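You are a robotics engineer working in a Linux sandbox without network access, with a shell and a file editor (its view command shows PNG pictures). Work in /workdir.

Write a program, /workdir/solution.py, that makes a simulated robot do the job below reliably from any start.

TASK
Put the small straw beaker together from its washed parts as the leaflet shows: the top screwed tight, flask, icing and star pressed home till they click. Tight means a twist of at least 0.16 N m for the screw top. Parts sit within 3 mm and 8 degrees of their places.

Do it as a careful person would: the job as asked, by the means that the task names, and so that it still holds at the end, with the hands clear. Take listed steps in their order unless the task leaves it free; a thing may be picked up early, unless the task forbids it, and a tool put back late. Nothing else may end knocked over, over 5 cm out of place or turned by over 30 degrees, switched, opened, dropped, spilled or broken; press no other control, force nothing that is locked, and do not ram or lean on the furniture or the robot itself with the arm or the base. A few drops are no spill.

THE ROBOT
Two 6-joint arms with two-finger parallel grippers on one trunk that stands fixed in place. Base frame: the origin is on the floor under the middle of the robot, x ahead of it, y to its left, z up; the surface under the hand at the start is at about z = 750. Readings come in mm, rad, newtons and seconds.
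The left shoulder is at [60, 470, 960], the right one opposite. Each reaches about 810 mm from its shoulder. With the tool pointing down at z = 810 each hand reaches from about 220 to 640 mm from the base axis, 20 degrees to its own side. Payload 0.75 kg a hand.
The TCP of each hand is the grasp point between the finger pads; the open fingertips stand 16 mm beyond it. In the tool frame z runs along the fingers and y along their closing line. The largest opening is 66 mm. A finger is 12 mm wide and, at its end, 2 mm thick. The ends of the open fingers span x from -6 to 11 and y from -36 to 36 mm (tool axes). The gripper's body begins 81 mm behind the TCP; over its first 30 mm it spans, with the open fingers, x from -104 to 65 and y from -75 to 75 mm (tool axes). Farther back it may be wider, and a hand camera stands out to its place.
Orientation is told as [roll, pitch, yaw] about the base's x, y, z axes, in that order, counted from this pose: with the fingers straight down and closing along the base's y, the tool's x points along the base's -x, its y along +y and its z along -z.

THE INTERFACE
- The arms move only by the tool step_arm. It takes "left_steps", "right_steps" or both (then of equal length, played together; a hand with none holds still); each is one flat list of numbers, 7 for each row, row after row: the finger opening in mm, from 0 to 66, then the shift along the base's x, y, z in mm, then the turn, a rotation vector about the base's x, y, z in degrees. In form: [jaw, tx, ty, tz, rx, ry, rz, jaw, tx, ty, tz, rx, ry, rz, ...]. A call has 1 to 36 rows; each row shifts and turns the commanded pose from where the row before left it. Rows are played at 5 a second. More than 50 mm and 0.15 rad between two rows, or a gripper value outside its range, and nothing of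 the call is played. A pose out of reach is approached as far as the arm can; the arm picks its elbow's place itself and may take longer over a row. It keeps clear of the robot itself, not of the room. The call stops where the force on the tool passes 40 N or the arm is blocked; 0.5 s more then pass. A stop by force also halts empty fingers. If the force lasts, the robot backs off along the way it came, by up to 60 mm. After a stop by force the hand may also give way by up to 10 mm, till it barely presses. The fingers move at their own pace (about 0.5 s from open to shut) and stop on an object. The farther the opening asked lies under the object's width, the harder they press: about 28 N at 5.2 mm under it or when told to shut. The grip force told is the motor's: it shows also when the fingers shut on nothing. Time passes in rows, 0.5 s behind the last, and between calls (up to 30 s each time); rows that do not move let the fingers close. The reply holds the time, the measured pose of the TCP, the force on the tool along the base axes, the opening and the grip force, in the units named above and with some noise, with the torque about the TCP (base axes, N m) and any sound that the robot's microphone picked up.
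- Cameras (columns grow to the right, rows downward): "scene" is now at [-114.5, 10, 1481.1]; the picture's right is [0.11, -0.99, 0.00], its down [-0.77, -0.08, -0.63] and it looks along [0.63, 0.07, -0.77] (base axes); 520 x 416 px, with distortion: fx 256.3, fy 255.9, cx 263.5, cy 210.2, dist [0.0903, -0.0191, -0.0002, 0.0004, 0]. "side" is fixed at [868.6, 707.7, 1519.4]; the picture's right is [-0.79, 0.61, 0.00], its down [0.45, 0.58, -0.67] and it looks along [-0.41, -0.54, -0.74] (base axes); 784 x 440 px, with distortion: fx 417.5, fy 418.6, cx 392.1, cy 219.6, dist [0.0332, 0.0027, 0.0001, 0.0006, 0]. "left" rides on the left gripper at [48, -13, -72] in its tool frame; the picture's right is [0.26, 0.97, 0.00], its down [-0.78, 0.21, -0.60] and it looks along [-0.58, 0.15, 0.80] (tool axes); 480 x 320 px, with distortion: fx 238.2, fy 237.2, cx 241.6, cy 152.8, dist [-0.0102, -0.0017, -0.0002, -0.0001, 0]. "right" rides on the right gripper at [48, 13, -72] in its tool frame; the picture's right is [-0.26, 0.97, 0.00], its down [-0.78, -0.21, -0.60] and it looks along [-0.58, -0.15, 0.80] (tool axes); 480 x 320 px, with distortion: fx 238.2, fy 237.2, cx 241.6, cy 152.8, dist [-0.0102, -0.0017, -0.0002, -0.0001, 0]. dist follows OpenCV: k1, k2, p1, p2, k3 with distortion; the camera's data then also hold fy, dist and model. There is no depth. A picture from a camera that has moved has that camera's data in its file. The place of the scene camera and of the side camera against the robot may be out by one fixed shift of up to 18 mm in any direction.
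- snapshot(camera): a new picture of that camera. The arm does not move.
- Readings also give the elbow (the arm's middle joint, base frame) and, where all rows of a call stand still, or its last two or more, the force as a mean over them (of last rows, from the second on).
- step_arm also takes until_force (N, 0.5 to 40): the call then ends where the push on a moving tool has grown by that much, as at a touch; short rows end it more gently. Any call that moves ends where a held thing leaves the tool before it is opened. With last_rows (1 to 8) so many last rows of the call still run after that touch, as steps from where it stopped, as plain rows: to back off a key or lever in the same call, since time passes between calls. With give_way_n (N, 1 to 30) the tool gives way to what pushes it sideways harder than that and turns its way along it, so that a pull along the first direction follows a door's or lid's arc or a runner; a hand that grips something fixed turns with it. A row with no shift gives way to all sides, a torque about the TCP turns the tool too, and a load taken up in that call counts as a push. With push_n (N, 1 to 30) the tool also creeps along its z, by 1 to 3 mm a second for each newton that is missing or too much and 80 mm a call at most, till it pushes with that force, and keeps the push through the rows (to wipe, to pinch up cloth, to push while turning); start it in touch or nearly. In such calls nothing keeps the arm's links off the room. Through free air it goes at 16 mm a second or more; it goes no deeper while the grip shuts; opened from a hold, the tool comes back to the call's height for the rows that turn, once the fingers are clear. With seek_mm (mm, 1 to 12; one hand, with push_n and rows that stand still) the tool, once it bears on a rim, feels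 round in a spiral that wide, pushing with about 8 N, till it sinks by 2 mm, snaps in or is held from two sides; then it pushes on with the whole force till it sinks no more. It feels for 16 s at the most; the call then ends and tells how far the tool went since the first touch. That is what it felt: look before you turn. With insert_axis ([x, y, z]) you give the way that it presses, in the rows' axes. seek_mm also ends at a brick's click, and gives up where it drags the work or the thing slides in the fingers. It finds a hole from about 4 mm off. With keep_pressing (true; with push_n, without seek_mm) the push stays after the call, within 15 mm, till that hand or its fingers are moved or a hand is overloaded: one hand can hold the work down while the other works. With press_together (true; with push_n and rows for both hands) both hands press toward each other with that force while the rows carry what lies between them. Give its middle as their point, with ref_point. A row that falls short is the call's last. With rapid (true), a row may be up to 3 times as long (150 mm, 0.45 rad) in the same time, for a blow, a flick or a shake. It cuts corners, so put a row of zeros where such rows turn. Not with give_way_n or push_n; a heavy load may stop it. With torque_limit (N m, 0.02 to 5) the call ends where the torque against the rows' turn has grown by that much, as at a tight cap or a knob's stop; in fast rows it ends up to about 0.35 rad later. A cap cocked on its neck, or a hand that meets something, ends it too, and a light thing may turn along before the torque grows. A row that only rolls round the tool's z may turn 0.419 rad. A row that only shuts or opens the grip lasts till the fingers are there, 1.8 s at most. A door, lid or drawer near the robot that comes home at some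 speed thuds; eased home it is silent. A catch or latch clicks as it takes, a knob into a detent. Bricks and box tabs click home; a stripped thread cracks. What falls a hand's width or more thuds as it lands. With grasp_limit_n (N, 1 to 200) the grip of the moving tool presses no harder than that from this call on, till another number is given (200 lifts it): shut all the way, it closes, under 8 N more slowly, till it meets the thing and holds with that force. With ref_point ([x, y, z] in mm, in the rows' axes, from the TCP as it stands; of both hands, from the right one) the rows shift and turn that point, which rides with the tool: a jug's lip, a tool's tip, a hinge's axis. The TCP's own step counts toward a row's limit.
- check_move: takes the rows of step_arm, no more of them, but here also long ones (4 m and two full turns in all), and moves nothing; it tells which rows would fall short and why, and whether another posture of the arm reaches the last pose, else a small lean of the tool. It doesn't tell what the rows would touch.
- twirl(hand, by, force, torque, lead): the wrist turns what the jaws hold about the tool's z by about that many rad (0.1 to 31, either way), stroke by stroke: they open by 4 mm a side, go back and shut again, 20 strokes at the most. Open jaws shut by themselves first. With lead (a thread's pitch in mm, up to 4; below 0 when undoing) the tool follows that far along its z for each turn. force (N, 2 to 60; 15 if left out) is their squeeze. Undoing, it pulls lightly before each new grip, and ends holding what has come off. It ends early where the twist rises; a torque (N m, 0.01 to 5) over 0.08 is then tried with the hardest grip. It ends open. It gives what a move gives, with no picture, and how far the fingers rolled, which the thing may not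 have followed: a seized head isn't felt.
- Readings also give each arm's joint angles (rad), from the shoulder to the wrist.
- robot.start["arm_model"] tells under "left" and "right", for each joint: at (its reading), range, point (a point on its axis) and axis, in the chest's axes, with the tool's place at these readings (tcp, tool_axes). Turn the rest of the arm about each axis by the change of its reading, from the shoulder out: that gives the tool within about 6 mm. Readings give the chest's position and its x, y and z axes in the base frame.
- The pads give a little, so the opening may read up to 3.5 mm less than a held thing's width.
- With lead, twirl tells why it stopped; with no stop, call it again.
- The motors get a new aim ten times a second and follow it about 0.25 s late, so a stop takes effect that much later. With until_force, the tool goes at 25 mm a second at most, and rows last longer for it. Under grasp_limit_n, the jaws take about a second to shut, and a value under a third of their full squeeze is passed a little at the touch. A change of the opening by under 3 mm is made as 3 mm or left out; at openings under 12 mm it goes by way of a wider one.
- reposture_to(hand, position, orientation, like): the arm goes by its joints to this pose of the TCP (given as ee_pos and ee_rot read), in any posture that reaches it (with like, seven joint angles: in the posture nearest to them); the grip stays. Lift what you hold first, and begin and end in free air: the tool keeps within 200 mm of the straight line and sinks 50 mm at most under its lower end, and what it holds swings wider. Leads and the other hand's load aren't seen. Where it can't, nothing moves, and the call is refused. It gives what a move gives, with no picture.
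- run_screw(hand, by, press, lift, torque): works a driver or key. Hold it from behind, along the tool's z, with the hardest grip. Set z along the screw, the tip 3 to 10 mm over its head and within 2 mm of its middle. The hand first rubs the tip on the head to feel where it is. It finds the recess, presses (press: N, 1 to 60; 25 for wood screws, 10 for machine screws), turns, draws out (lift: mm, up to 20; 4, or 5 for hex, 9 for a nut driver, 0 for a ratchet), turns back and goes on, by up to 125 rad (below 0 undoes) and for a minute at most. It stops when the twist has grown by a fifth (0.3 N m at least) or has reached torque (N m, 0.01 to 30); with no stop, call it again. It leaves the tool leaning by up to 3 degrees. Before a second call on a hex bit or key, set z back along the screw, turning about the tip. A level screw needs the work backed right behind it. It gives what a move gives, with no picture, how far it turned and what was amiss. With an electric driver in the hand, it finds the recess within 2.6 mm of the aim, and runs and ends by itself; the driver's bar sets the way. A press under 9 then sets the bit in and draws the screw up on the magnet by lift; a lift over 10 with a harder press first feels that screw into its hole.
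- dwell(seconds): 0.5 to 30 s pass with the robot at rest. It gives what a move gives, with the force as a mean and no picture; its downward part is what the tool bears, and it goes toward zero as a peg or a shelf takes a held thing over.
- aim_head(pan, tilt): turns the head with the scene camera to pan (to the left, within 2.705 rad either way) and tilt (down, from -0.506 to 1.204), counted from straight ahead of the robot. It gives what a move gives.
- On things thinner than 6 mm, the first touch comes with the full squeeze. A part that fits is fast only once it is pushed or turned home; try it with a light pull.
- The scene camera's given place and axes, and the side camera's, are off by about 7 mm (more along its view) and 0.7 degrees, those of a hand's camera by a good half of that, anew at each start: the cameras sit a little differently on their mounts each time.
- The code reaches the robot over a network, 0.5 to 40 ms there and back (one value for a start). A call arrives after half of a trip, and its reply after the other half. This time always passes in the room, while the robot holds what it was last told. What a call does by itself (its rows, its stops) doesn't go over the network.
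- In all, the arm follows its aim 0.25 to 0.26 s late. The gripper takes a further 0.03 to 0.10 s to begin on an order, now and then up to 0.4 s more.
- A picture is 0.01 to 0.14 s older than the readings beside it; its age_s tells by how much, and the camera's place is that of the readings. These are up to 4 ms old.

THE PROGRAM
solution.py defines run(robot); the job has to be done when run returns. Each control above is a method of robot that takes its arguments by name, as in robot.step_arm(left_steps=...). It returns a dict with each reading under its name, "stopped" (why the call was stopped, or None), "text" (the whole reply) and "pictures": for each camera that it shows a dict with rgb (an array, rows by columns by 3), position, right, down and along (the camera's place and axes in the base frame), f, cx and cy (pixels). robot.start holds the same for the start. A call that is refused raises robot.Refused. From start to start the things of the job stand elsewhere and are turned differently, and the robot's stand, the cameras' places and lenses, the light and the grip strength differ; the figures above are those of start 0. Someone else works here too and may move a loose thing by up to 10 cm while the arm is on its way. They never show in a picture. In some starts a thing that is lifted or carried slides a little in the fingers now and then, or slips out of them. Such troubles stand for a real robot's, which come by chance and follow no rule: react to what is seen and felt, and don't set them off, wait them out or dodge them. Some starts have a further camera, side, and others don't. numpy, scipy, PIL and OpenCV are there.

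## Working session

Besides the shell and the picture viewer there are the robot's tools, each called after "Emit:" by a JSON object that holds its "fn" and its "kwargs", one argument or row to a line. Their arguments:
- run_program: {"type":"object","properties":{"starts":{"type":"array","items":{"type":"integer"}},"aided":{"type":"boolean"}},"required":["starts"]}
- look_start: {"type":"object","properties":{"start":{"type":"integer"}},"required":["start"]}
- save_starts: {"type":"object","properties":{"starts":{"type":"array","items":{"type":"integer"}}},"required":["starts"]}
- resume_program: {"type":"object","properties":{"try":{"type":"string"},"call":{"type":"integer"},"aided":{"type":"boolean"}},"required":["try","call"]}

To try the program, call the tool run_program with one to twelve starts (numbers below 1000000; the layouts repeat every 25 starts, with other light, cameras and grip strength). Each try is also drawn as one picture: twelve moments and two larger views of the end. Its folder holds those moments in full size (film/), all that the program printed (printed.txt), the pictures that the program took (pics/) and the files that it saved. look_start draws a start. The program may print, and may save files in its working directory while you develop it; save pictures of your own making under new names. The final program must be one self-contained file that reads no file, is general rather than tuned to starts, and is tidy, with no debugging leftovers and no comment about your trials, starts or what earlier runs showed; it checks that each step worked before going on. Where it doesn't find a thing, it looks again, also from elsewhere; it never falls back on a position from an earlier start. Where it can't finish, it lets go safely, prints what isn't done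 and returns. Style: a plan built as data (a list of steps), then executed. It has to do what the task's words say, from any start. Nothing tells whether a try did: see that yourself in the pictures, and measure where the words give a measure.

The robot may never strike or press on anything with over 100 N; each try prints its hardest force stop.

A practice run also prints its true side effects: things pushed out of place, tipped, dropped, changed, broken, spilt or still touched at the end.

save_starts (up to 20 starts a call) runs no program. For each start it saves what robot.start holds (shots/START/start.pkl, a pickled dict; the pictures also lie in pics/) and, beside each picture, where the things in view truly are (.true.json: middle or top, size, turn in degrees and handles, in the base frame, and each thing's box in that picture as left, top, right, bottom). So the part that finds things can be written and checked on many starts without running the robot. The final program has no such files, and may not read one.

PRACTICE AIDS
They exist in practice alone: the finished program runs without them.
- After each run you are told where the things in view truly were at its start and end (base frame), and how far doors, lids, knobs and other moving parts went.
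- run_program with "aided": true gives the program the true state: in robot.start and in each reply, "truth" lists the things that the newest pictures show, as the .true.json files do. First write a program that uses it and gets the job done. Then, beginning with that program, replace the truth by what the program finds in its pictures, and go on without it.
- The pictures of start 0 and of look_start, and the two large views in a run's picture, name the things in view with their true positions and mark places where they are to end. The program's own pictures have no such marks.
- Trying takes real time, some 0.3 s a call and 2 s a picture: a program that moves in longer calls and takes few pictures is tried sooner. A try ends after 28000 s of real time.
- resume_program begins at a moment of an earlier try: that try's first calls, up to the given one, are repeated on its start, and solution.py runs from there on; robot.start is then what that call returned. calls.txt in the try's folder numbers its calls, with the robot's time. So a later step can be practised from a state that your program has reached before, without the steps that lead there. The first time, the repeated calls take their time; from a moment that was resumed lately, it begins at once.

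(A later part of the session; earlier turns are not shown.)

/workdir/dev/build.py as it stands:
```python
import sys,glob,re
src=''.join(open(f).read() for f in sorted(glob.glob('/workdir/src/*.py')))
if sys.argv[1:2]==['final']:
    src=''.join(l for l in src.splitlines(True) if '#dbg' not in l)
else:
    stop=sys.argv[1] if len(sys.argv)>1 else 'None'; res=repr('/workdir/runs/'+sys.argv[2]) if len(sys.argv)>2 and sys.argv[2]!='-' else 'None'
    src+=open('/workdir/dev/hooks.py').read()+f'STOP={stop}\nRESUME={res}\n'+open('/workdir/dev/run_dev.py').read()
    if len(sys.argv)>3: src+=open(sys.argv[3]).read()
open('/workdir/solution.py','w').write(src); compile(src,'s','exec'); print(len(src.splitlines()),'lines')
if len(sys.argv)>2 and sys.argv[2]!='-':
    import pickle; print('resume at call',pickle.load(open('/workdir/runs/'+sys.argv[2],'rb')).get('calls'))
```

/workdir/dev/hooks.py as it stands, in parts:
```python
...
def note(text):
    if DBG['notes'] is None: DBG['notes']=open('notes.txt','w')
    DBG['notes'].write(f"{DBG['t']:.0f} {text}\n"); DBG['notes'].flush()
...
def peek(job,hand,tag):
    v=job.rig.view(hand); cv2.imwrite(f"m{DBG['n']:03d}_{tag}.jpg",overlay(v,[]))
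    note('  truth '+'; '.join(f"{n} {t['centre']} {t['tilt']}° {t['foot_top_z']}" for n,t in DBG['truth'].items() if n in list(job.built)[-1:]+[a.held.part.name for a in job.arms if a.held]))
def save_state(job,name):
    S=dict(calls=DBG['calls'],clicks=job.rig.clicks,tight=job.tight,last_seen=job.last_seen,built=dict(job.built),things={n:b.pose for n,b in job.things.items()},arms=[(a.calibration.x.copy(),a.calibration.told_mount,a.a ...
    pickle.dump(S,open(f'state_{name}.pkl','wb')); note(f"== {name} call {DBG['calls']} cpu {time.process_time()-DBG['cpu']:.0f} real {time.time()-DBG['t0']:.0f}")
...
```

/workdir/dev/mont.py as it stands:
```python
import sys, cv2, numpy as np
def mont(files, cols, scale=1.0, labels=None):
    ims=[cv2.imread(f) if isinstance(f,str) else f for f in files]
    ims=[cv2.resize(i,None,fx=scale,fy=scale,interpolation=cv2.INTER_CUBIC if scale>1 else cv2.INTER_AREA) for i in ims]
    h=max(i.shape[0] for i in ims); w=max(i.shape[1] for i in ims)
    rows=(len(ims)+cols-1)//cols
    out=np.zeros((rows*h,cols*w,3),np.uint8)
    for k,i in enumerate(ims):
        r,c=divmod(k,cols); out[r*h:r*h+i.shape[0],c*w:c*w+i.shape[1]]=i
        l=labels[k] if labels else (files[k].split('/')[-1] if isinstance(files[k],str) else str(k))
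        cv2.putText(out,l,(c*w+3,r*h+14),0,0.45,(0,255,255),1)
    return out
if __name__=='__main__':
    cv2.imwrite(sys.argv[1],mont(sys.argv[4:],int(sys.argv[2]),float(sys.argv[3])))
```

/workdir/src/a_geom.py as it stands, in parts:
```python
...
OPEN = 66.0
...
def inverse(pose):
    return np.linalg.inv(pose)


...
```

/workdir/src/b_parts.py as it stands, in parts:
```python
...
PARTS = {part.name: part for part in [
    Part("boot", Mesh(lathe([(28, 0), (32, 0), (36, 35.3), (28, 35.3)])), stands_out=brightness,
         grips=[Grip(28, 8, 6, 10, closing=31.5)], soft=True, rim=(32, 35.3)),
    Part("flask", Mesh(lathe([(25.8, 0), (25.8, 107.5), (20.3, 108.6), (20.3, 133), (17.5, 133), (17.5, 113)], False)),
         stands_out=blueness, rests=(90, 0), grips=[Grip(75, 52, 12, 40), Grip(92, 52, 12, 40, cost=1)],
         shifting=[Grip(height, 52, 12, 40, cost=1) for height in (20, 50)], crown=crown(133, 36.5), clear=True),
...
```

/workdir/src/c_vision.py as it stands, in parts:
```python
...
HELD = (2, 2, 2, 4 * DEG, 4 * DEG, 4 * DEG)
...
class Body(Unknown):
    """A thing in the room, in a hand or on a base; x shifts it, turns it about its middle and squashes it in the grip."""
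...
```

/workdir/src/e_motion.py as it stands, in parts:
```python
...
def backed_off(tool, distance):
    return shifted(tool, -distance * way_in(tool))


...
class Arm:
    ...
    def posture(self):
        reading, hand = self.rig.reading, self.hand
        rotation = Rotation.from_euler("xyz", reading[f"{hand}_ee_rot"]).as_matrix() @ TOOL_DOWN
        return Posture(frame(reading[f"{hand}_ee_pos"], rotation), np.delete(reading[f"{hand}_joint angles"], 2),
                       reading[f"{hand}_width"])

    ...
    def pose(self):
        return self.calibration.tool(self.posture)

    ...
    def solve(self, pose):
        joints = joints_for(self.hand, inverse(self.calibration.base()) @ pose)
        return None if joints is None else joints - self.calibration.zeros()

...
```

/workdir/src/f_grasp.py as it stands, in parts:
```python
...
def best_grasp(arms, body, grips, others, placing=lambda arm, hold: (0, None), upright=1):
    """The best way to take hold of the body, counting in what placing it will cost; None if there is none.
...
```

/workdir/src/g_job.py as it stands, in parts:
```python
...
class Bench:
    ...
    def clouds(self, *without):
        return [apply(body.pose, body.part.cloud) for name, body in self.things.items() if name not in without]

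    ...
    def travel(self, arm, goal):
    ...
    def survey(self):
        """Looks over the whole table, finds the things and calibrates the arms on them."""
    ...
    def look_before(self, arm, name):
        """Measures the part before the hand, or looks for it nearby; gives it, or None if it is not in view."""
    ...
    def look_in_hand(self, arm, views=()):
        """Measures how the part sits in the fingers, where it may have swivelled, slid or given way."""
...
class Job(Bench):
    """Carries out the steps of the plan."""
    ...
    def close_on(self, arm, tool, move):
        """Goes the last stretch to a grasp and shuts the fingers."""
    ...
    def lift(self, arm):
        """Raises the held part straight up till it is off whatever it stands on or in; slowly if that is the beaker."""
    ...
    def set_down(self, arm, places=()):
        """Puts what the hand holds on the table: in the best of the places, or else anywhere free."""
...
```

```bash
cd /workdir; cat dev/k.sh; cat dev/off.py; cat dev/t11.py; ls runs/063_start436 | head -100; grep -n "SETBACK\|^pick\| shut " runs/063_start436/notes.txt | tail -50
```

```text
#!/bin/bash
# usage: k.sh run-pattern [from] [to]   key lines
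d=$(ls -d /workdir/runs/${1:-0}* | tail -1); echo $d; grep -E "^[0-9]+ (pick|SETBACK|misfit|screw|square|twirled|== [a-z]+ |Trace| [a-z]+ attempt| shut| pinched|  >> (heard|stopped))" $d/notes.txt | awk -v t=${2:-0} -v u=${3:-99999} '$1>=t && $1<=u' | sed 's/np.float64//g; s/array//g; s/  */ /g; s/ direct True//; s/ tool z.*//; s/ force [0-9.]* at.*//; s/ at ((.*//; s/ w [0-9.]* ((.*//; s/stopped in row.*hand): //; s/; the commanded.*//; s/ cpu [0-9]*//' | sed -E 's/([0-9]\.[0-9][0-9])[0-9]+/\1/g; s/^[0-9]+ (shut|pinched|misfit|>>|[a-z]+ attempt|twirled|square)/\1/' | cut -c1-110 | awk '{ if ($2=="==" || $2=="SETBACK") printf "\n%s", $0; else printf " | %s", $0 } END {print ""}'
from core import *
exec(open('/workdir/dev/hooks.py').read())
def note(t): print(t)
class R: pass
def offline(run,name):
    import glob
    d=sorted(glob.glob(f'/workdir/runs/{run}*'))[-1]
    S=pickle.load(open(f'{d}/state_{name}.pkl','rb')); r=R(); r.start=S.get('reading') or load_views(os.path.basename(d))[-1][2]; r.Refused=Exception
    return load_job(r,f'{d}/state_{name}.pkl')
from off import *
import time
job=offline('059_start241','icing')
step=PLAN[9]; t=time.time()
m=job.choose_move(step); print(m.cost,m.arm.hand,m.hold.lean,m.hold.grip.height,m.stopovers and len(m.stopovers),time.time()-t)
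print({tuple(p[:3,3].round()) for p in job.spare_poses(PARTS['icing'])})
calls.txt
film
film.png
joints.pkl
m015_0_boot.jpg
m016_0_boot.jpg
m017_0_boot.jpg
m018_0_boot.jpg
m019_0_flask.jpg
m022_0_flask.jpg
m023_0_flask.jpg
m026_0_flask.jpg
m026_1_flask.jpg
m026_2_flask.jpg
m028_0_flask.jpg
m028_1_flask.jpg
m029_0_band.jpg
m030_0_band.jpg
m033_0_band.jpg
m033_1_band.jpg
m033_2_band.jpg
m035_0_band.jpg
m035_1_band.jpg
m036_0_collar.jpg
m037_0_collar.jpg
m040_0_collar.jpg
m040_1_collar.jpg
m040_2_collar.jpg
m042_0_collar.jpg
m042_1_collar.jpg
m043_0_sieve.jpg
m044_0_sieve.jpg
m047_0_sieve.jpg
m047_1_sieve.jpg
m047_2_sieve.jpg
m049_0_sieve.jpg
m049_1_sieve.jpg
m050_0_seal.jpg
m051_pushed.jpg
m052_0_seal.jpg
m053_pinch.jpg
m054_0_seal.jpg
m055_pinch.jpg
m056_0_seal.jpg
m059_0_seal.jpg
m059_1_seal.jpg
m059_2_seal.jpg
m061_0_seal.jpg
m061_1_seal.jpg
m062_0_top.jpg
m063_0_top.jpg
m066_0_top.jpg
m066_1_top.jpg
m066_2_top.jpg
m068_0_top.jpg
m068_1_top.jpg
m070_0_top.jpg
m070_1_top.jpg
m072_0_top.jpg
m072_1_top.jpg
m073_screw.jpg
m075_0_top.jpg
m075_1_top.jpg
m076_screw.jpg
m078_0_top.jpg
m078_1_top.jpg
m079_screw.jpg
m081_0_top.jpg
m081_1_top.jpg
m082_screw.jpg
m084_0_top.jpg
m084_1_top.jpg
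m085_0_straw.jpg
m086_0_straw.jpg
m089_0_straw.jpg
m089_1_straw.jpg
m089_2_straw.jpg
m091_0_straw.jpg
m091_1_straw.jpg
m092_0_loop.jpg
m093_0_loop.jpg
m094_0_loop.jpg
m095_0_loop.jpg
m096_0_loop.jpg
m097_0_loop.jpg
m100_0_loop.jpg
m103_0_loop.jpg
notes.txt
pics
printed.txt
solution.py
state_band.pkl
state_boot.pkl
state_collar.pkl
state_end.pkl
state_flask.pkl
state_loop.pkl
state_seal.pkl
state_setback1027.pkl
state_setback1054.pkl
46:109  shut 6.6 force 16.4 at (np.float64(-1.6687795380540946), array([-0.03438756, -2.23779074,  0.00273769]))
99:160  shut 50.1 force 32.6 at (np.float64(-2.0993660156813942), array([ 0.20179459,  0.20779064, -0.04945939]))
164:224  shut 2.1 force 20.3 at (np.float64(-0.10561951280924779), array([ 0.42919807, -1.48117801, -0.00291656]))
222:290  shut 54.6 force 12.2 at (np.float64(-1.3962003633632913), array([ 0.65632272, -1.42928967,  0.0530836 ]))
289:348  shut 40.2 force 9.5 at (np.float64(-3.9617143078623744), array([ 2.34656971, -0.55392233,  0.56927655]))
526:546  shut 53.7 force 17.9 at (np.float64(-0.2801016113644005), array([ 0.06272835, -0.44024826, -0.00125064]))
597:615  shut 50.1 force 32.6 at (np.float64(-0.8594150823613931), array([-0.97995414, -0.46277713, -0.54937738]))
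746:907  shut 5.4 force 9.7 at (np.float64(0.08011682366614742), array([-1.0110617 , -0.61823471, -0.3074927 ]))
861:1025  shut 29.4 force 8.4 at (np.float64(0.1357412492652183), array([0.21877916, 0.74884207, 0.00655548]))
901:1072  shut 16.2 force 8.1 at (np.float64(-1.5764094737974745), array([-1.72423566,  0.44331553,  0.00915973]))
902:1072 SETBACK loop: the fingers missed
928:1097  shut 16.2 force 8.1 at (np.float64(-0.5303701170179603), array([-0.26605645, -0.07900122,  0.00059952]))
929:1097 SETBACK loop: the fingers missed
951:1119  shut 16.2 force 8.2 at (np.float64(-1.5124562935925538), array([ 0.71253452, -1.6878698 , -0.00780792]))
952:1119 SETBACK loop: the fingers missed
961:1128 SETBACK loop: no hand can take the loop to its place
985:1202  shut 15.9 force 7.7 at (np.float64(-0.22013573293408825), array([-8.20110987e-02,  5.37209630e-02, -2.46280376e-05]))
986:1202 SETBACK loop: the fingers missed
993:1210 SETBACK loop: no hand can take the loop to its place
1017:1284  shut 15.9 force 8.7 at (np.float64(-2.0012051147755665), array([ 1.35472492e+00, -1.75919532e+00, -1.75811240e-03]))
1018:1284 SETBACK loop: the fingers missed
```

```bash
cd /workdir; cat dev/hooks.py dev/run_dev.py
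```

```text
# ---------------------------------------------------------------- development hooks
import pickle, time, os, traceback
NAMES=dict(boot='boot',band='band',collar='collar',sieve='sieve',seal='seal',straw='straw',loop='loop',flask='flask',top='screw top',icing='icing',star='star',board='board',leaflet='leaflet')
DBG=dict(t=0,views=[],truth={},n=0,notes=None,calls=0,cpu=time.process_time(),t0=time.time())
def note(text):
    if DBG['notes'] is None: DBG['notes']=open('notes.txt','w')
    DBG['notes'].write(f"{DBG['t']:.0f} {text}\n"); DBG['notes'].flush()
def take_truth(reply):
    for t in reply.get('truth') or []:
        for n in NAMES:
            if NAMES[n] in t['name']: DBG['truth'][n]=t
def log_reply(reply,rig=None,args={}):
    for h,a in rig.arms.items():
        if h+'_steps' in args:
            with open('joints.pkl','ab') as f: pickle.dump((h,reply['t'],a.aim,a.posture.pose,a.joints,a.force,reply[h+'_wrist_torque'],len(args[h+'_steps'])//7),f)
    DBG['t']=reply['t']; DBG['calls']+=1; take_truth(reply)
    for line in reply['text'].split('\n'):
        if not line.startswith(('t:','left_','right_','left joints al','right joints al','chest','head ','stops so')) and line.strip(): note('  >> '+line[:300])
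def log_view(rig,hand,reply):
    take_truth(reply); DBG['calls']+=reply is not rig.robot.start
    P=dict(reply['pictures'][hand]); P['rgb']=cv2.imencode('.png',P['rgb'])[1]
    with open('views.pkl','ab') as f: pickle.dump((hand,P,{k:v for k,v in rig.reading.items() if k not in('pictures','truth')},dict(DBG['truth'])),f)
    DBG['n']+=1
def home_of(n,t):
    c=np.array(t['centre']); yaw=t['yaw']*DEG; R=turn(yaw*Z)
    if n=='leaflet': return frame([*(c-96.5*R[:,1])[:2],750],R)
    if n=='board': return frame([c[0],c[1],750],R)
    if n=='flask' and t['tilt']>45: R=R@turn(np.pi/2*Y)
    else: R=R@turn(t['tilt']*DEG*X)
    return frame(c-R@PARTS[n].mesh.centre,R)
def overlay(view,matches,s=2):
    im=cv2.resize((255*np.clip(view.rgb/255,0,1)**.75).astype(np.uint8)[:,:,::-1],None,fx=s,fy=s,interpolation=cv2.INTER_CUBIC)
    for m in matches:
        if m.view is not view or not len(m.points): continue
        px=view.project(apply(view.sees(m.body),m.points)); r=m.misses()
        for p,w,e,o in zip(px,m.weights,r,m.outer):
            c=((0,255,0) if o else (255,255,0)) if abs(e)<1 and w>.25 else (0,0,255)
            cv2.circle(im,tuple(((p+.5)*s*8-4).astype(int)),7,c,-1,cv2.LINE_AA,3)
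    return im
def describe(job,b):
    P=job.rig.arms[b.hand].pose@b.pose if b.hand else b.pose; t=DBG['truth'].get(b.part.name)
    return f"{b.part.name} at {P[:3,3].round(1)} tilt {angle_between(P[:3,2],Z)/DEG:.1f} d {b.x[:3].round(1)} {(b.x[3:6]/DEG).round(1)} sq {b.x[6]:.2f}"+(f" true-est {(t['centre']-apply(P,b.part.mesh.centre)).round(1)} tilt {t['tilt']}" if t else '')
def sketch(job,views,matches,bodies):
    for k,v in enumerate(views): cv2.imwrite(f"m{DBG['n']:03d}_{k}_{bodies[0].part.name}.jpg",overlay(v,matches))
    for b in [b for b in bodies if b.part.name not in list(job.built)[1:-1]]: note(f"  m{DBG['n']:03d} {support(matches,b):.2f} {describe(job,b)}")
    if len(bodies)>2: note('  parts '+' '.join(f"{b.part.name} {support(matches,b):.2f} {b.x[:3].round(1)}" for b in bodies if b.part.name in list(job.built)[1:]))
def dbg_offset(step):
    if step.part=='seal' and DBG.get('seal_off'):
        DBG['seal_off']=False; a=np.random.uniform(0,6.3); note(f'OFFSET seal {a:.1f}'); return turn(a*Z)@X*2.5+2.5*Z
    return np.zeros(3)
def dbg_yaw(step):
    return DBG.get('yaws',{}).get(step.part,0)*DEG if isinstance(step,Step) else 0
def peek(job,hand,tag):
    v=job.rig.view(hand); cv2.imwrite(f"m{DBG['n']:03d}_{tag}.jpg",overlay(v,[]))
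    note('  truth '+'; '.join(f"{n} {t['centre']} {t['tilt']}° {t['foot_top_z']}" for n,t in DBG['truth'].items() if n in list(job.built)[-1:]+[a.held.part.name for a in job.arms if a.held]))
def save_state(job,name):
    S=dict(calls=DBG['calls'],clicks=job.rig.clicks,tight=job.tight,last_seen=job.last_seen,built=dict(job.built),things={n:b.pose for n,b in job.things.items()},arms=[(a.calibration.x.copy(),a.calibration.told_mount,a.aim,a.jaw) for a in job.arms],truth=dict(DBG['truth']),held=[a.held and (a.held.part.name,a.held.pose,a.held.x[6],[*a.held.part.grips,*a.held.part.shifting].index(a.hold.grip)) for a in job.arms],reading={k:v for k,v in job.rig.reading.items() if k not in('pictures','truth')})
    pickle.dump(S,open(f'state_{name}.pkl','wb')); note(f"== {name} call {DBG['calls']} cpu {time.process_time()-DBG['cpu']:.0f} real {time.time()-DBG['t0']:.0f}")
def load_job(robot,path):
    S=pickle.load(open(path,'rb')); job=Job.__new__(Job); rig=job.rig=Rig.__new__(Rig); rig.robot,rig.reading,rig.clicks=robot,robot.start,S.get('clicks',0); job.rounds=itertools.count(); job.board_drawn=False; job.tight,job.presses,job.setback,job.last_seen=S.get('tight',False),0,None,S.get('last_seen',{})
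    if 'left_ee_pos' not in rig.reading: rig.reading=robot.dwell(seconds=.5)
    rig.arms={h:Arm(rig,h) for h in HANDS}; job.arms=list(rig.arms.values())
    for a,(x,m,aim,jaw) in zip(job.arms,S['arms']): a.calibration.x[:]=x; a.calibration.told_mount=m; a.aim=aim; a.jaw=jaw; a.slack=np.zeros(6)
    DBG['calls']=S.get('calls',0); job.built={}
    for st in PLAN[:len(S['built'])]: job.built[st.part]=job.built.get(st.onto,0)+st.seat
    pass; job.things={n:Body(PARTS[n],P) for n,P in S['things'].items()}; DBG['truth']=S['truth']
    for a,h in zip(job.arms,S.get('held',())):
        if h: a.held=Body(PARTS[h[0]],h[1],HELD,a.hand,h[2]); a.hold=Hold([*PARTS[h[0]].grips,*PARTS[h[0]].shifting][h[3]],h[1])
    return job

def run(robot):
    try:
        if RESUME: job=load_job(robot,RESUME)
        else: job=Job(robot)
        for step in PLAN[len(job.built):STOP]:
            save_state(job,step.part if isinstance(step,Step) else 'align_'+step.part)
            if not job.achieve(step): break
        save_state(job,'end')
        if STOP is None: job.withdraw()
        print('built',len(job.built),'t',DBG['t'])
    except Exception:
        note(traceback.format_exc()); save_state(job,'fail'); print(traceback.format_exc()[-400:])
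```

```bash
cd /workdir; sed -n 850,935p runs/063_start436/notes.txt | grep -v "glide ahead" | cut -c1-220; python dev/mont.py view/a.png 2 0.8 runs/063_start436/m09[2-7]_0_loop.jpg
```

```text
1016   m092 0.86 loop at [415.  -80.7 772.8] tilt 1.2 d [ 0.2 -0.5  0.8] [ 0.4 -1.   0.1] sq 0.00 true-est [ 3.   1.2 -0.6] tilt 0
1025  shut 29.4 force 8.4 at (np.float64(0.1357412492652183), array([0.21877916, 0.74884207, 0.00655548]))
1029   m093 0.95 loop at [417.3 -80.8 816. ] tilt 1.0 d [ 0.  0. -0.] [-0.  0.  0.] sq 0.00 true-est [ 2.1  2.1 -1.4] tilt 1
1034   m094 0.97 loop at [327.9 -36.7 800.5] tilt 0.8 d [-0.  0.  0.] [ 0.  0. -0.] sq 0.00 true-est [ 2.1  2.6 -1.6] tilt 1
1040    met at 2.9 push 7.6 free 2.0
1046 pick loop left cost 4.4 direct True lean 0 open 54 tool z [ 0.    0.01 -1.  ] q [67. 55. 57.  1. 67. 66.]
1057   m095 0.77 loop at [321.8 -35.6 750.2] tilt 0.8 d [-1.6  4.4 -1. ] [ 0.4  0.3 -0.7] sq 0.00 true-est [ 3.2 -2.8 -0.4] tilt 0
1072  shut 16.2 force 8.1 at (np.float64(-1.5764094737974745), array([-1.72423566,  0.44331553,  0.00915973]))
1072 SETBACK loop: the fingers missed
1072 == setback1027 call 1027 cpu 151 real 2630
1079 pick loop left cost 5.9 direct True lean 0 open 54 tool z [-0.01  0.01 -1.  ] q [67. 54. 59.  1. 66. 66.]
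1082   m096 0.79 loop at [322.2 -32.5 749.7] tilt 0.7 d [ 0.4  2.2 -0.4] [-0.1  0.1  2.1] sq 0.00 true-est [ 3.8 -3.   0. ] tilt 0
1097  shut 16.2 force 8.1 at (np.float64(-0.5303701170179603), array([-0.26605645, -0.07900122,  0.00059952]))
1097 SETBACK loop: the fingers missed
1097 == setback1054 call 1054 cpu 152 real 2652
```

View /workdir/view/a.png

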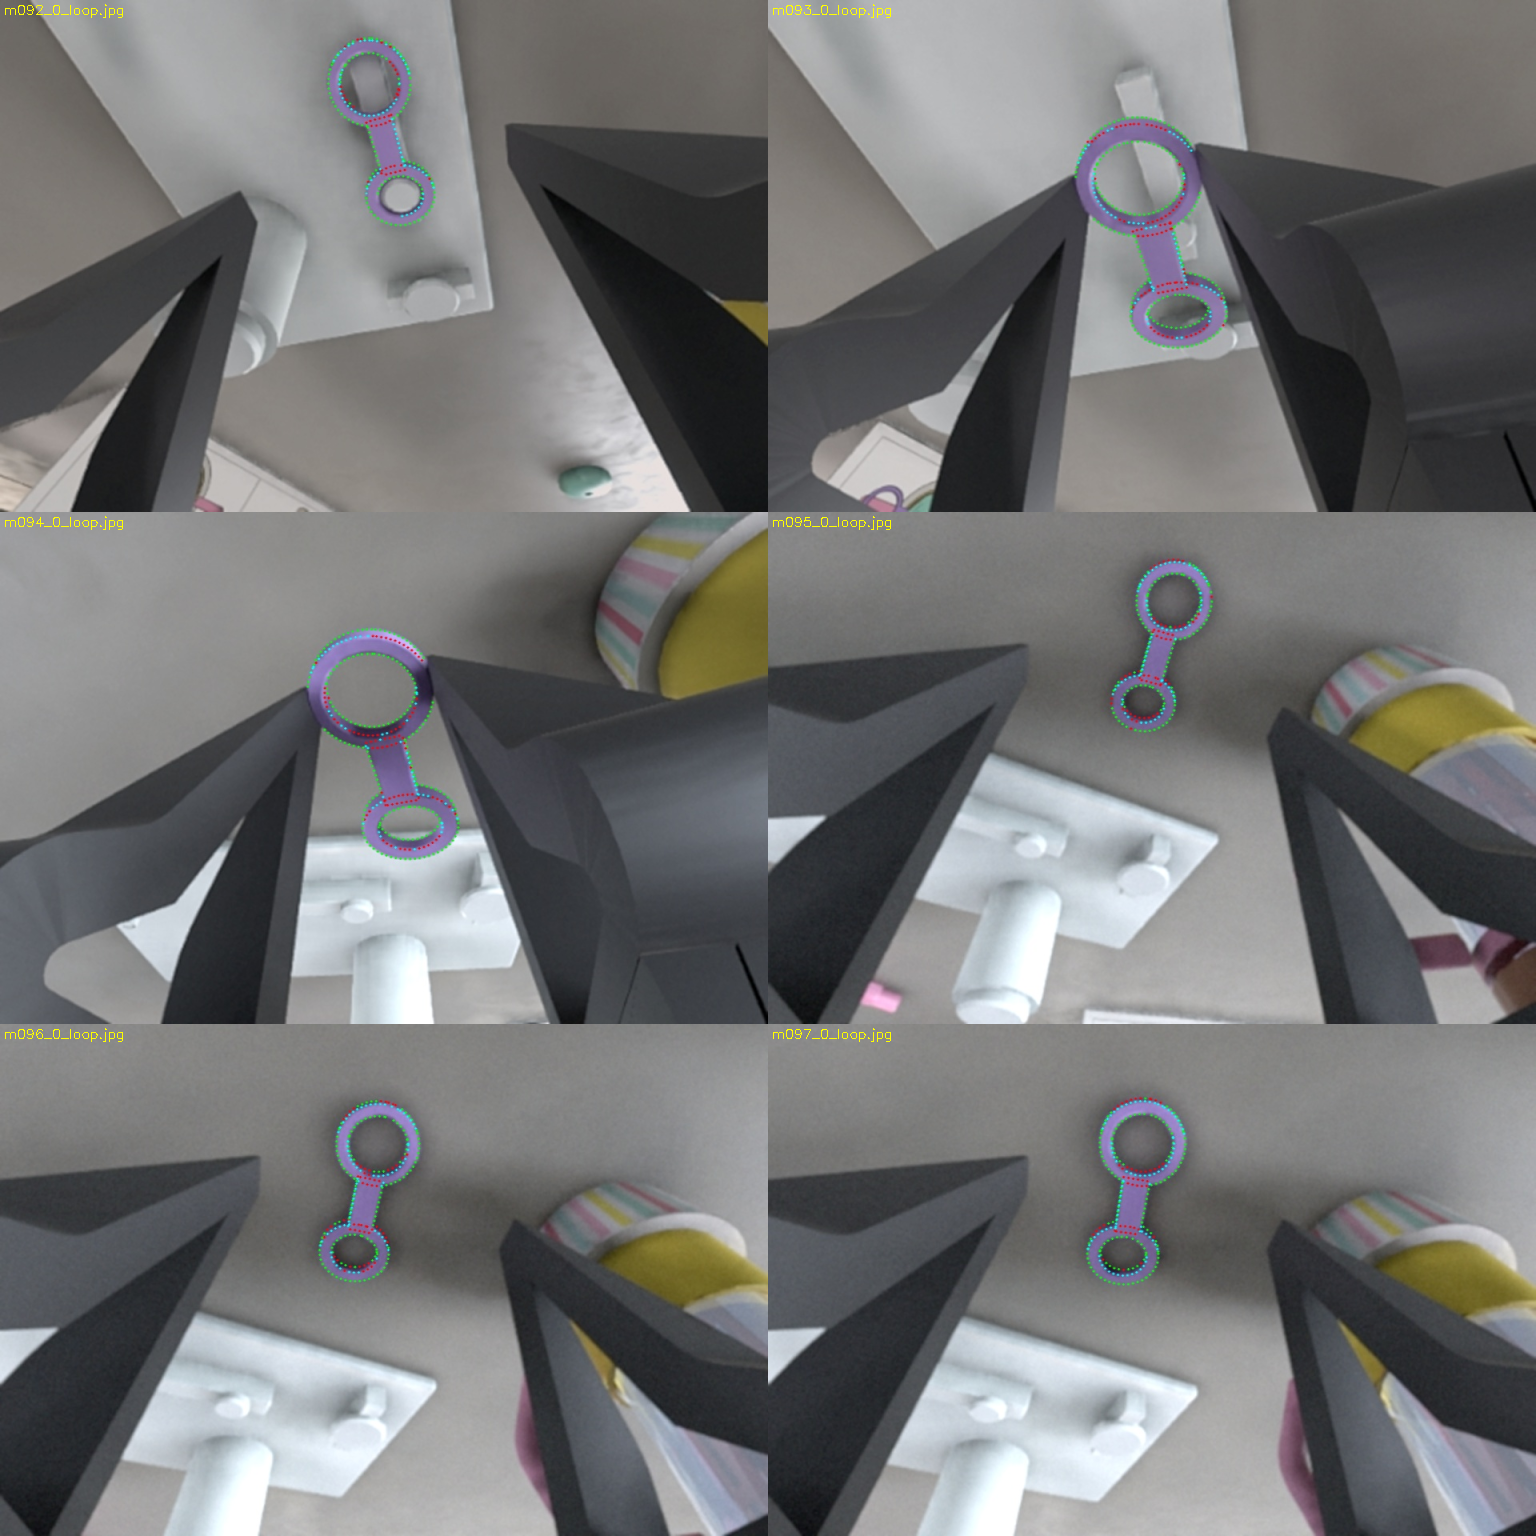

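```bash
cd /workdir; for f in runs/0[3-6]*/notes.txt; do awk -v f=$f '/ pick loop/ {p=1; pk=$4" "$5" "$6" "$7" "$8" "$9" "$10} p&&/ shut /{print f, pk, $3,$5,$7; p=0}' $f; done | sed 's/np.float64//; s/notes.txt//' | awk '{ if ($9<28.5) print }' | cut -c1-140; echo; for f in runs/0[3-6]*/notes.txt; do awk -v f=$f '/ pick loop/ {p=1} p&&/ shut /{print $3; p=0}' $f; done | sort -n | uniq -c | tr '\n' ';'; cat runs/063_start436/printed.txt | tail -30
```

```text
runs/059_start237/ right cost 1.1 direct True lean 0 28.1 10.2 ((0.16151711024620902),
runs/059_start237/ right cost 0.9 direct True lean 10 28.1 9.6 ((-2.3304872877635017),
runs/059_start237/ right cost 0.9 direct True lean 10 28.1 9.3 ((-2.6436928148294303),
runs/063_start436/ left cost 4.4 direct True lean 0 16.2 8.1 ((-1.5764094737974745),
runs/063_start436/ left cost 5.9 direct True lean 0 16.2 8.1 ((-0.5303701170179603),
runs/063_start436/ left cost 7.2 direct True lean 0 16.2 8.2 ((-1.5124562935925538),
runs/063_start436/ left cost 5.2 direct True lean 0 15.9 7.7 ((-0.22013573293408825),
runs/063_start436/ left cost 6.1 direct True lean 0 15.9 8.7 ((-2.0012051147755665),

      2 15.9;      3 16.2;      3 28.1;      1 28.5;      4 29.2;      7 29.3;     34 29.4;      9 29.5;      2 29.6;loop: the fingers missed
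loop: the fingers missed
loop: the fingers missed
loop: no hand can take the loop to its place
loop: the fingers missed
loop: no hand can take the loop to its place
loop: the fingers missed
built 8 t 1293.2
```

```bash
cd /workdir; grep -n "squash\|x\[6\]\|soft" src/c_vision.py src/d_find.py | head -20; sed -n 1,140p src/c_vision.py
```

```text
src/c_vision.py:54:    """A thing in the room, in a hand or on a base; x shifts it, turns it about its middle and squashes it in the grip."""
src/c_vision.py:56:    def __init__(self, part, home, spread=RESTING, hand=None, squash=0.0, base=None):
src/c_vision.py:57:        super().__init__([*spread, 0.1 if hand and part.soft else 1e-4])
src/c_vision.py:58:        self.x[6] = squash
src/c_vision.py:73:        return Body(self.part, self.pose, spread, self.hand, self.x[6])
src/c_vision.py:76:        return view.tool(self.hand) @ np.diag([1, 1 - self.x[6], 1, 1]) @ self.pose if self.hand else self.pose


# ---------------------------------------------------------------- fitting models to pictures

RESTING = (15, 15, 0.4, 0.3 * DEG, 0.3 * DEG, 15 * DEG)
LOOSE = (8, 8, 0.8, 1.5 * DEG, 1.5 * DEG, 10 * DEG)
HELD = (2, 2, 2, 4 * DEG, 4 * DEG, 4 * DEG)


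class Unknown:
    """Numbers to be estimated, with the spread that is expected of them around zero."""

    def __init__(self, spread):
        self.spread = np.array(spread, float)
        self.x = np.zeros(len(spread))


@dataclass
class Posture:
    """An arm as its motors tell it."""
    pose: np.ndarray
    joints: np.ndarray
    width: float


class Calibration(Unknown):
    """How an arm and its camera differ from their readings: base pose, joint zeros, camera mount."""

    def __init__(self, hand):
        super().__init__([6, 6, 3, DEG, DEG, 1.5 * DEG, DEG, DEG, 2 * DEG, 2 * DEG, 2 * DEG,
                          2.5, 2.5, 6, 0.6 * DEG, 0.6 * DEG, 0.6 * DEG])
        self.hand = hand
        self.told_mount = None

    def base(self):
        rotation, shoulder = turn(self.x[3:6]), SHOULDER[self.hand]
        return frame(shoulder + self.x[:3] - rotation @ shoulder, rotation)

    def zeros(self):
        return np.append(0, self.x[6:11])

    def correction(self, joints):
        true = self.base() @ forward(self.hand, joints + self.zeros())[0]
        return true @ inverse(forward(self.hand, joints)[0])

    def tool(self, posture):
        return self.correction(posture.joints) @ posture.pose

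    def mount(self):
        return self.told_mount @ frame(self.x[11:14], turn(self.x[14:17]))


class Body(Unknown):
    """A thing in the room, in a hand or on a base; x shifts it, turns it about its middle and squashes it in the grip."""

    def __init__(self, part, home, spread=RESTING, hand=None, squash=0.0, base=None):
        super().__init__([*spread, 0.1 if hand and part.soft else 1e-4])
        self.x[6] = squash
        self.part, self.home, self.hand, self.base = part, home, hand, base
        self.pivot = apply(home, part.mesh.centre)

    @property
    def pose(self):
        rotation = turn(self.x[3:6])
        pose = frame(self.pivot + self.x[:3] - rotation @ self.pivot, rotation) @ self.home
        return self.base.pose @ pose if self.base else pose

    @property
    def centre(self):
        return apply(self.pose, self.part.mesh.centre)

    def anew(self, spread):
        return Body(self.part, self.pose, spread, self.hand, self.x[6])

    def pose_in(self, view):
        return view.tool(self.hand) @ np.diag([1, 1 - self.x[6], 1, 1]) @ self.pose if self.hand else self.pose


class HandPiece:
    """A finger (side 1 or -1), placed by the opening read with each picture, or the gripper's body (side 0)."""

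    def __init__(self, hand, side):
        self.part, self.hand, self.side = HAND_PIECES[side], hand, side
        self.base = None

    def pose_in(self, view):
        return view.tool(self.hand) @ frame(self.side * view.postures[self.hand].width / 2 * Y)


class View(Unknown):
    """A hand camera's picture; x is the small error of the pose that it was taken from."""

    def __init__(self, hand, picture, postures, calibrations):
        super().__init__([0.3, 0.3, 0.3, 0.06 * DEG, 0.06 * DEG, 0.06 * DEG])
        self.hand, self.postures, self.calibrations = hand, postures, calibrations
        axes = np.column_stack([picture["right"], picture["down"], picture["along"]])
        self.told = frame(picture["position"], Rotation.from_matrix(axes).as_matrix())
        self.focal = np.array([picture["f"], picture.get("fy", picture["f"])])
        self.middle = np.array([picture["cx"], picture["cy"]])
        self.radial = picture.get("dist", (0, 0))[:2]
        self.height, self.width = picture["rgb"].shape[:2]
        self.fingers = [HandPiece(hand, side) for side in (-1, 1)]
        self.hands = self.fingers + [HandPiece(OTHER[hand], side) for side in (-1, 0, 1)]
        self.rgb = balanced(picture["rgb"])

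    def tool(self, hand):
        calibration, posture = self.calibrations[hand], self.postures[hand]
        if hand != self.hand:
            return calibration.tool(posture)
        told = self.told @ frame(self.x[:3], turn(self.x[3:])) @ inverse(calibration.told_mount)
        return calibration.correction(posture.joints) @ told

    def camera(self):
        return self.tool(self.hand) @ self.calibrations[self.hand].mount()

    def sees(self, body):
        """The body's pose in the camera's frame."""
        return inverse(self.camera()) @ body.pose_in(self)

    def project(self, points):
        flat = points[..., :2] / np.maximum(points[..., 2:], 1.0)
        square = np.minimum((flat ** 2).sum(-1, keepdims=True), 2.0)
        return flat * (1 + square * (self.radial[0] + square * self.radial[1])) * self.focal + self.middle

    def inside(self, pixels, margin=0):
        return np.all((pixels >= margin) & (pixels <= [self.width - 1 - margin, self.height - 1 - margin]), -1)

    def shows(self, body):
        """Whether some of the body is within the picture, and near enough to be of use."""
        points = apply(self.sees(body), body.part.sparse)
        return (self.inside(self.project(points), 4) & (points[:, 2] > 20) & (points[:, 2] < 700)).any()

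    def triangles(self, body):
        """The body's faces that are turned to the camera, in the camera's frame."""
        pose, mesh = self.sees(body), body.part.mesh
        corners = apply(pose, mesh.vertices)[mesh.faces[mesh.facing(inverse(pose)[:3, 3])]]
        return corners[corners[:, :, 2].min(1) > 3]

    def mask(self, *bodies):
        mask = np.zeros((self.height, self.width), np.uint8)
```

```bash
cd /workdir; cat > dev/x_loop.py <<'EOF'

def run(robot):
    try:
        job=Job(robot); job.survey(); save_state(job,'surveyed')
        part=PARTS['loop']
        def take(grips, tag):
            body=job.things['loop']
            move=best_grasp(job.arms, body, grips, job.clouds('loop'))
            arm=move.arm; arm.jaw=OPEN
            job.travel(arm, arm.solve(backed_off(body.pose@inverse(move.hold.pose),60)))
            seen=job.look_before(arm,'loop')
            tool=seen.pose@inverse(move.hold.pose)
            note(f"pick loop {tag} {arm.hand} lean {move.hold.lean} spin {move.hold.spin} depth {move.hold.grip.depth}")
            try: job.close_on(arm,tool,move)
            except Setback as s: note(f'SETBACK {s}')
            peek(job,arm.hand,tag)
            arm.held, arm.hold = Body(part, inverse(arm.pose) @ job.things.pop('loop').pose, HELD, arm.hand), move.hold
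            job.lift(arm); note(f' lifted w {arm.posture.width}')
            peek(job,arm.hand,tag+'up')
            job.look_in_hand(arm)
            job.set_down(arm)
        take(part.grips,'peg')
        take(part.grips[1:],'table10')
        take([replace(part.grips[1],squeeze=5)],'table5')
        take([replace(part.grips[1],squeeze=3)],'table3')
        take([replace(part.grips[1],squeeze=10,aside=24,width=10)],'strap')
    except Exception:
        note(traceback.format_exc()); print(traceback.format_exc()[-400:])
EOF
python dev/build.py None - dev/x_loop.py; grep -v "glide ahead" runs/063_start435/notes.txt | awk '$1>880' | cut -c1-230 | head -80
```

```text
2547 lines
940 twirled False friction 0.04 w 53.0 miss -3.8 [-1.  -0.3  0. ] F [ 0.8 -0.5  6.5] twists 20 -0 6 6 3 -0 6 6 4 4 2 1 1 3 4 6 6 3 3 3 4 -2 -0 6 2 4 2 1 2 -0 4 3 3 2 1 4 6 -3 4 1 1 4 6 3 4 -0 -0 2 4 2 2 3 6 1 3 2 4 2 1 -0 1 1 4 3 
940   truth seal [296.0, 17.0, 894.0] 0° [891.0, 897.0]
940   top {'name': 'screw top', 'centre': [297.0, 17.0, 896.0], 'size': [55.0, 55.0, 40.0], 'yaw': 177.0, 'tilt': 0, 'foot_top_z': [876.0, 916.0]} collar -165.0 flask -59.0
958   m088 0.84 top at [297.8  19.2 879.5] tilt 0.1 d [-0.   0.6 -2.8] [-1.   0.1  2.1] sq -0.00 true-est [-0.8 -1.2 -3. ] tilt 0
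958   m088 0.76 boot at [298.3  19.  751.6] tilt 0.8 d [0.7 1.  1.6] [-0.7 -0.4  0. ] sq -0.00 true-est [-1.2 -1.2 -2.3] tilt 0
958   m088 0.00 seal at [297.4  20.7 893. ] tilt 0.8 d [0. 0. 0.] [0. 0. 0.] sq 0.00 true-est [-1.3 -2.7 -1.4] tilt 0
958   parts flask 0.84 [ 0.3 -0.6  0.1] band 0.72 [-0.1  1.  -0.1] collar 0.88 [-0.2  0.4  0.3] sieve 0.00 [0. 0. 0.] seal 0.00 [0. 0. 0.]
1025 twirled False friction 0.04 w 53.0 miss -5.4 [ 2.  -0.5  0. ] F [1.6 0.3 0.5] twists 20 0 3 3 6 4 3 0 2 5 3 5 2 6 5 4 2 6 7 2 1 1 4 5 3 4 4 5 4 5 -1 4 1 5 5 0 5 3 3 6 3 2 5 3 6 0 2 7 2 2 5 3 4 5 1 3 4 3 2 3 2 3 6 1 4 3 1 2 6
1025   truth seal [295.0, 17.0, 894.0] 1° [891.0, 897.0]
1025   top {'name': 'screw top', 'centre': [296.0, 17.0, 894.0], 'size': [55.0, 55.0, 40.0], 'yaw': -116.0, 'tilt': 1, 'foot_top_z': [874.0, 915.0]} collar -165.0 flask -59.0
1044   m091 0.44 top at [296.1  19.5 877.2] tilt 0.3 d [-0.5  0.2 -2.3] [-0.5 -0.1 -1.4] sq 0.00 true-est [-1.2 -1.6 -2.7] tilt 0
1044   m091 0.25 boot at [296.4  20.5 751.6] tilt 0.2 d [-1.9  1.5  1.6] [-0.2 -0.1  0. ] sq -0.00 true-est [-1.3 -2.5 -1.2] tilt 0
1044   m091 0.00 seal at [296.2  20.9 893. ] tilt 0.2 d [0. 0. 0.] [0. 0. 0.] sq 0.00 true-est [-1.2 -2.9 -1.4] tilt 0
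1044   parts flask 0.56 [ 0.4  0.3 -0. ] band 0.47 [-0.3  0.5  0.1] collar 0.46 [-0.4  0.2  0.2] sieve 0.00 [0. 0. 0.] seal 0.00 [0. 0. 0.]
1109 twirled True friction 0.03 w 53.0 miss -1.7 [-0.7 -0.8  0. ] F [-0.7 -0.2  5.4] twists 20 4 4 10 4 2 7 1 4 6 7 3 4 0 5 2 3 5 4 3 7 6 7 4 6 7 4 4 4 6 5 4 6 3 1 4 8 8 3 5 4 6 7 5 5 6 0 4 5 3 10 5 21 5 3 1 6 5 6 4 9 5 1 2 9 44
1109   truth seal [296.0, 17.0, 894.0] 0° [891.0, 896.0]
1109   top {'name': 'screw top', 'centre': [297.0, 17.0, 893.0], 'size': [55.0, 55.0, 40.0], 'yaw': 97.0, 'tilt': 0, 'foot_top_z': [873.0, 913.0]} collar -165.0 flask -59.0
1122   m094 0.84 top at [297.7  18.8 875.9] tilt 0.1 d [ 0.4 -0.2 -1.5] [ 0.6 -0.   0.7] sq 0.00 true-est [-0.7 -1.8 -2.4] tilt 0
1122   m094 0.74 boot at [298.   18.7 751.8] tilt 0.7 d [ 1.6 -1.6  1.8] [-0.7 -0.3 -0. ] sq 0.00 true-est [-0.9 -1.9 -2.4] tilt 0
1122   m094 0.00 seal at [297.3  20.4 893.1] tilt 0.7 d [0. 0. 0.] [0. 0. 0.] sq 0.00 true-est [-1.3 -3.4 -1.5] tilt 0
1122   parts flask 0.87 [ 0.2 -0.6  0.4] band 0.80 [-0.   0.9 -0.1] collar 0.86 [-0.3  0.4  0.1] sieve 0.00 [0. 0. 0.] seal 0.00 [0. 0. 0.]
1136 twirled True friction 0.02 w 53.8 miss -0.4 [ 0.2 -0.1  0. ] F [0.2 0.5 5.2] twists 20 49
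1136   truth seal [296.0, 17.0, 894.0] 0° [891.0, 896.0]
1136   top {'name': 'screw top', 'centre': [297.0, 17.0, 893.0], 'size': [55.0, 55.0, 40.0], 'yaw': 97.0, 'tilt': 0, 'foot_top_z': [873.0, 912.0]} collar -165.0 flask -60.0
1153   m097 0.86 top at [297.2  18.5 875.7] tilt 0.8 d [-0.3 -0.2 -0.3] [-0.4  0.4  3.1] sq -0.00 true-est [-0.4 -1.6 -2.2] tilt 0
1153   m097 0.88 boot at [297.7  18.7 751.8] tilt 0.7 d [-0.3  0.2  1.8] [-0.7 -0.1 -0. ] sq 0.00 true-est [-0.7 -1.9 -2.5] tilt 0
1153   m097 0.00 seal at [297.4  20.4 893.2] tilt 0.7 d [0. 0. 0.] [0. 0. 0.] sq 0.00 true-est [-1.4 -3.4 -1.6] tilt 0
1153   parts flask 0.55 [ 0.3 -0.1 -0. ] band 0.80 [-0.1  0.3 -0.1] collar 0.91 [-0.2  0.   0.3] sieve 0.00 [0. 0. 0.] seal 0.00 [0. 0. 0.]
1153 misfit top [0.8 1.8 0.8 0. ] support 0.86
1153 == straw call 1017 cpu 368 real 3100
1153 pick straw right cost 1.0 direct True lean 20 open 31 tool z [ 0.31  0.12 -0.94] q [19. 35. 72. -1. 55. -6.]
1161   m098 0.90 straw at [ 596.7 -278.8  758.3] tilt 0.4 d [-2.  1.  0.] [ 0.3 -0.4  0.8] sq 0.00 true-est [-3.1 -5.   0.2] tilt 0
1172  shut 5.9 force 5.3 at (np.float64(-3.8766872539399118), array([2.52700908, 0.46850087, 0.56754316]))
1179   m099 0.92 straw at [ 605.3 -277.7  842.3] tilt 5.3 d [-1.  -0.1 -0.1] [ 0.4 -1.6  0.1] sq 0.10 true-est [-5.9 -5.3 -1.5] tilt 0
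1186   >> heard: thud
1186   >> stopped in row 6 (right hand): the held thing left the tool; the commanded pose is now the measured one
1186 SETBACK straw: the right arm was stopped: stopped in row 6 (right hand): the held thing left the tool; the commanded pose is now the measured one
1186 == setback1042 call 1042 cpu 370 real 3129
1194     guess straw share 0.55 support 0.78 at [ 548. -135.  764.] axis [-0.29  0.96  0.04]
1194     guess straw share 0.55 support 0.65 at [ 549. -134.  761.] axis [-0.34  0.93  0.14]
1194     guess straw share 0.49 support 0.63 at [ 551. -147.  764.] axis [ 0.26 -0.96  0.03]
1194     guess straw share 0.49 support 0.59 at [ 553. -146.  761.] axis [ 0.29 -0.95 -0.05]
1194 SETBACK straw: no hand can take the straw to its place
1194 == setback1048 call 1048 cpu 447 real 3237
1230   board moved from [ 555. -185.  791.] to [ 552. -185.  791.] true [548.0, -189.0, 791.0]
1230     guess straw share 0.62 support 0.76 at [ 548. -135.  764.] axis [-0.3   0.95  0.04]
1230     guess straw share 0.62 support 0.65 at [ 548. -133.  760.] axis [-0.36  0.91  0.22]
1230     guess straw share 0.51 support 0.59 at [ 552. -149.  764.] axis [ 0.28 -0.96  0.04]
1230     guess straw share 0.51 support 0.61 at [ 552. -147.  760.] axis [ 0.3  -0.95 -0.04]
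1230 SETBACK straw: no hand can take the straw to its place
1230 == setback1054 call 1054 cpu 517 real 3329
1266     guess straw share 0.63 support 0.82 at [ 547. -135.  764.] axis [-0.3   0.95  0.04]
1266     guess straw share 0.63 support 0.71 at [ 547. -135.  763.] axis [-0.35  0.92  0.19]
1266     guess straw share 0.50 support 0.75 at [ 547. -136.  764.] axis [ 0.28 -0.96  0.03]
1266     guess straw share 0.50 support 0.70 at [ 548. -135.  763.] axis [ 0.31 -0.95 -0.07]
1266 SETBACK straw: no hand can take the straw to its place
1266 == setback1060 call 1060 cpu 585 real 3425
1303     guess straw share 0.63 support 0.78 at [ 547. -135.  764.] axis [-0.3   0.95  0.04]
1303     guess straw share 0.63 support 0.69 at [ 548. -134.  762.] axis [-0.37  0.9   0.23]
1303     guess straw share 0.50 support 0.71 at [ 547. -135.  764.] axis [ 0.28 -0.96  0.03]
1303     guess straw share 0.50 support 0.64 at [ 549. -135.  760.] axis [ 0.31 -0.95 -0.08]
1303 SETBACK straw: no hand can take the straw to its place
1303 == setback1066 call 1066 cpu 652 real 3509
1339     guess straw share 0.62 support 0.79 at [ 547. -135.  764.] axis [-0.3   0.95  0.04]
1339     guess straw share 0.62 support 0.73 at [ 547. -134.  762.] axis [-0.37  0.9   0.24]
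1339     guess straw share 0.50 support 0.72 at [ 547. -135.  764.] axis [ 0.28 -0.96  0.03]
1339     guess straw share 0.50 support 0.62 at [ 548. -135.  761.] axis [ 0.32 -0.94 -0.1 ]
1339 SETBACK straw: no hand can take the straw to its place
1339 == setback1072 call 1072 cpu 725 real 3599
1376     guess straw share 0.57 support 0.81 at [ 547. -135.  764.] axis [-0.3   0.95  0.04]
1376     guess straw share 0.57 support 0.72 at [ 547. -134.  763.] axis [-0.36  0.91  0.22]
1376     guess straw share 0.51 support 0.64 at [ 550. -147.  764.] axis [ 0.28 -0.96  0.03]
1376     guess straw share 0.51 support 0.67 at [ 549. -140.  762.] axis [ 0.32 -0.94 -0.11]
1376 SETBACK straw: no hand can take the straw to its place
1376 == setback1078 call 1078 cpu 794 real 3688
1376 == end call 1078 cpu 794 real 3688
```

Emit:
{"fn": "run_program", "kwargs": {
  "starts": [436,3],
  "aided": true
}}

```text
start 436: the program ran to its end; ended at 106 s after 47 calls; force stops 0; side effects: sip strap is still touched; picture: runs/064_start436/film.png
truly, at the start (base frame, mm): striped boot middle [430.0, 114.0, 767.0], turned 22.0 degrees; grip band middle [283.0, 301.0, 766.0], turned -19.0 degrees; handle collar middle [336.0, -18.0, 782.0], turned 36.0 degrees; fruit sieve middle [693.0, 484.0, 801.0], turned -149.0 degrees; seal ring middle [441.0, -13.0, 774.0], turned -104.0 degrees; straw middle [478.0, -217.0, 828.0], turned -104.0 degrees; carrying loop middle [419.0, -104.0, 774.0], turned -104.0 degrees; small flask middle [592.0, 257.0, 776.0], turned 24.0 degrees; screw top middle [527.0, 442.0, 770.0], turned -139.0 degrees; icing dome middle [397.0, 327.0, 759.0], turned -132.0 degrees; small star cap middle [701.0, -221.0, 757.0], turned -30.0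 degrees; drying board middle [457.0, -114.0, 791.0], turned -104.0 degrees
truly, at the end (base frame, mm): striped boot middle [430.0, 114.0, 767.0], turned 22.0 degrees; grip band middle [283.0, 301.0, 766.0], turned -19.0 degrees; handle collar middle [336.0, -18.0, 782.0], turned 36.0 degrees; fruit sieve middle [693.0, 484.0, 801.0], turned -149.0 degrees; seal ring middle [441.0, -13.0, 774.0], turned -104.0 degrees; straw middle [478.0, -217.0, 828.0], turned -104.0 degrees; carrying loop middle [420.0, -103.0, 816.0], turned -105.0 degrees; small flask middle [592.0, 257.0, 776.0], turned 24.0 degrees; screw top middle [527.0, 442.0, 770.0], turned -139.0 degrees; icing dome middle [397.0, 327.0, 759.0], turned -132.0 degrees; small star cap middle [701.0, -221.0, 757.0], turned -30.0 degrees; drying board middle [457.0, -114.0, 791.0], turned -104.0 degrees
ceback (most recent call last):
  File "solution.py", line 2541, in run
    take(part.grips,'peg')
    ~~~~^^^^^^^^^^^^^^^^^^
  File "solution.py", line 2540, in take
    job.set_down(arm)
    ~~~~~~~~~~~~^^^^^
  File "solution.py", line 2025, in set_down
    raise Setback(f"the {arm.held.part.name} cannot be laid down as it is held")
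<run_path>.Setback: the loop cannot be laid down as it is held

start 3: the program ran to its end; ended at 107 s after 46 calls; force stops 0; side effects: sip strap is still touched; picture: runs/064_start3/film.png
truly, at the start (base frame, mm): striped boot middle [483.0, 243.0, 767.0], turned 169.0 degrees; grip band middle [367.0, 336.0, 766.0], turned -96.0 degrees; handle collar middle [658.0, -155.0, 765.0], turned 42.0 degrees; fruit sieve middle [561.0, 403.0, 801.0], turned 17.0 degrees; seal ring middle [501.0, -79.0, 774.0], turned -88.0 degrees; straw middle [594.0, -266.0, 828.0], turned -88.0 degrees; carrying loop middle [505.0, -173.0, 774.0], turned -88.0 degrees; small flask middle [371.0, 174.0, 776.0], turned -115.0 degrees; screw top middle [557.0, 99.0, 770.0], turned 160.0 degrees; icing dome middle [578.0, 294.0, 759.0], turned 70.0 degrees; small star cap middle [347.0, -37.0, 757.0], turned -48.0 degrees; drying board middle [545.0, -173.0, 791.0], turned -88.0 degrees
truly, at the end (base frame, mm): striped boot middle [483.0, 243.0, 767.0], turned 169.0 degrees; grip band middle [367.0, 336.0, 766.0], turned -96.0 degrees; handle collar middle [658.0, -155.0, 765.0], turned 42.0 degrees; fruit sieve middle [561.0, 403.0, 801.0], turned 17.0 degrees; seal ring middle [501.0, -79.0, 774.0], turned -88.0 degrees; straw middle [594.0, -266.0, 828.0], turned -88.0 degrees; carrying loop middle [503.0, -175.0, 815.0], turned -88.0 degrees; small flask middle [371.0, 174.0, 776.0], turned -115.0 degrees; screw top middle [557.0, 99.0, 770.0], turned 160.0 degrees; icing dome middle [578.0, 294.0, 759.0], turned 70.0 degrees; small star cap middle [347.0, -37.0, 757.0], turned -48.0 degrees; drying board middle [545.0, -173.0, 791.0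], turned -88.0 degrees
ceback (most recent call last):
  File "solution.py", line 2541, in run
    take(part.grips,'peg')
    ~~~~^^^^^^^^^^^^^^^^^^
  File "solution.py", line 2540, in take
    job.set_down(arm)
    ~~~~~~~~~~~~^^^^^
  File "solution.py", line 2025, in set_down
    raise Setback(f"the {arm.held.part.name} cannot be laid down as it is held")
<run_path>.Setback: the loop cannot be laid down as it is held
```

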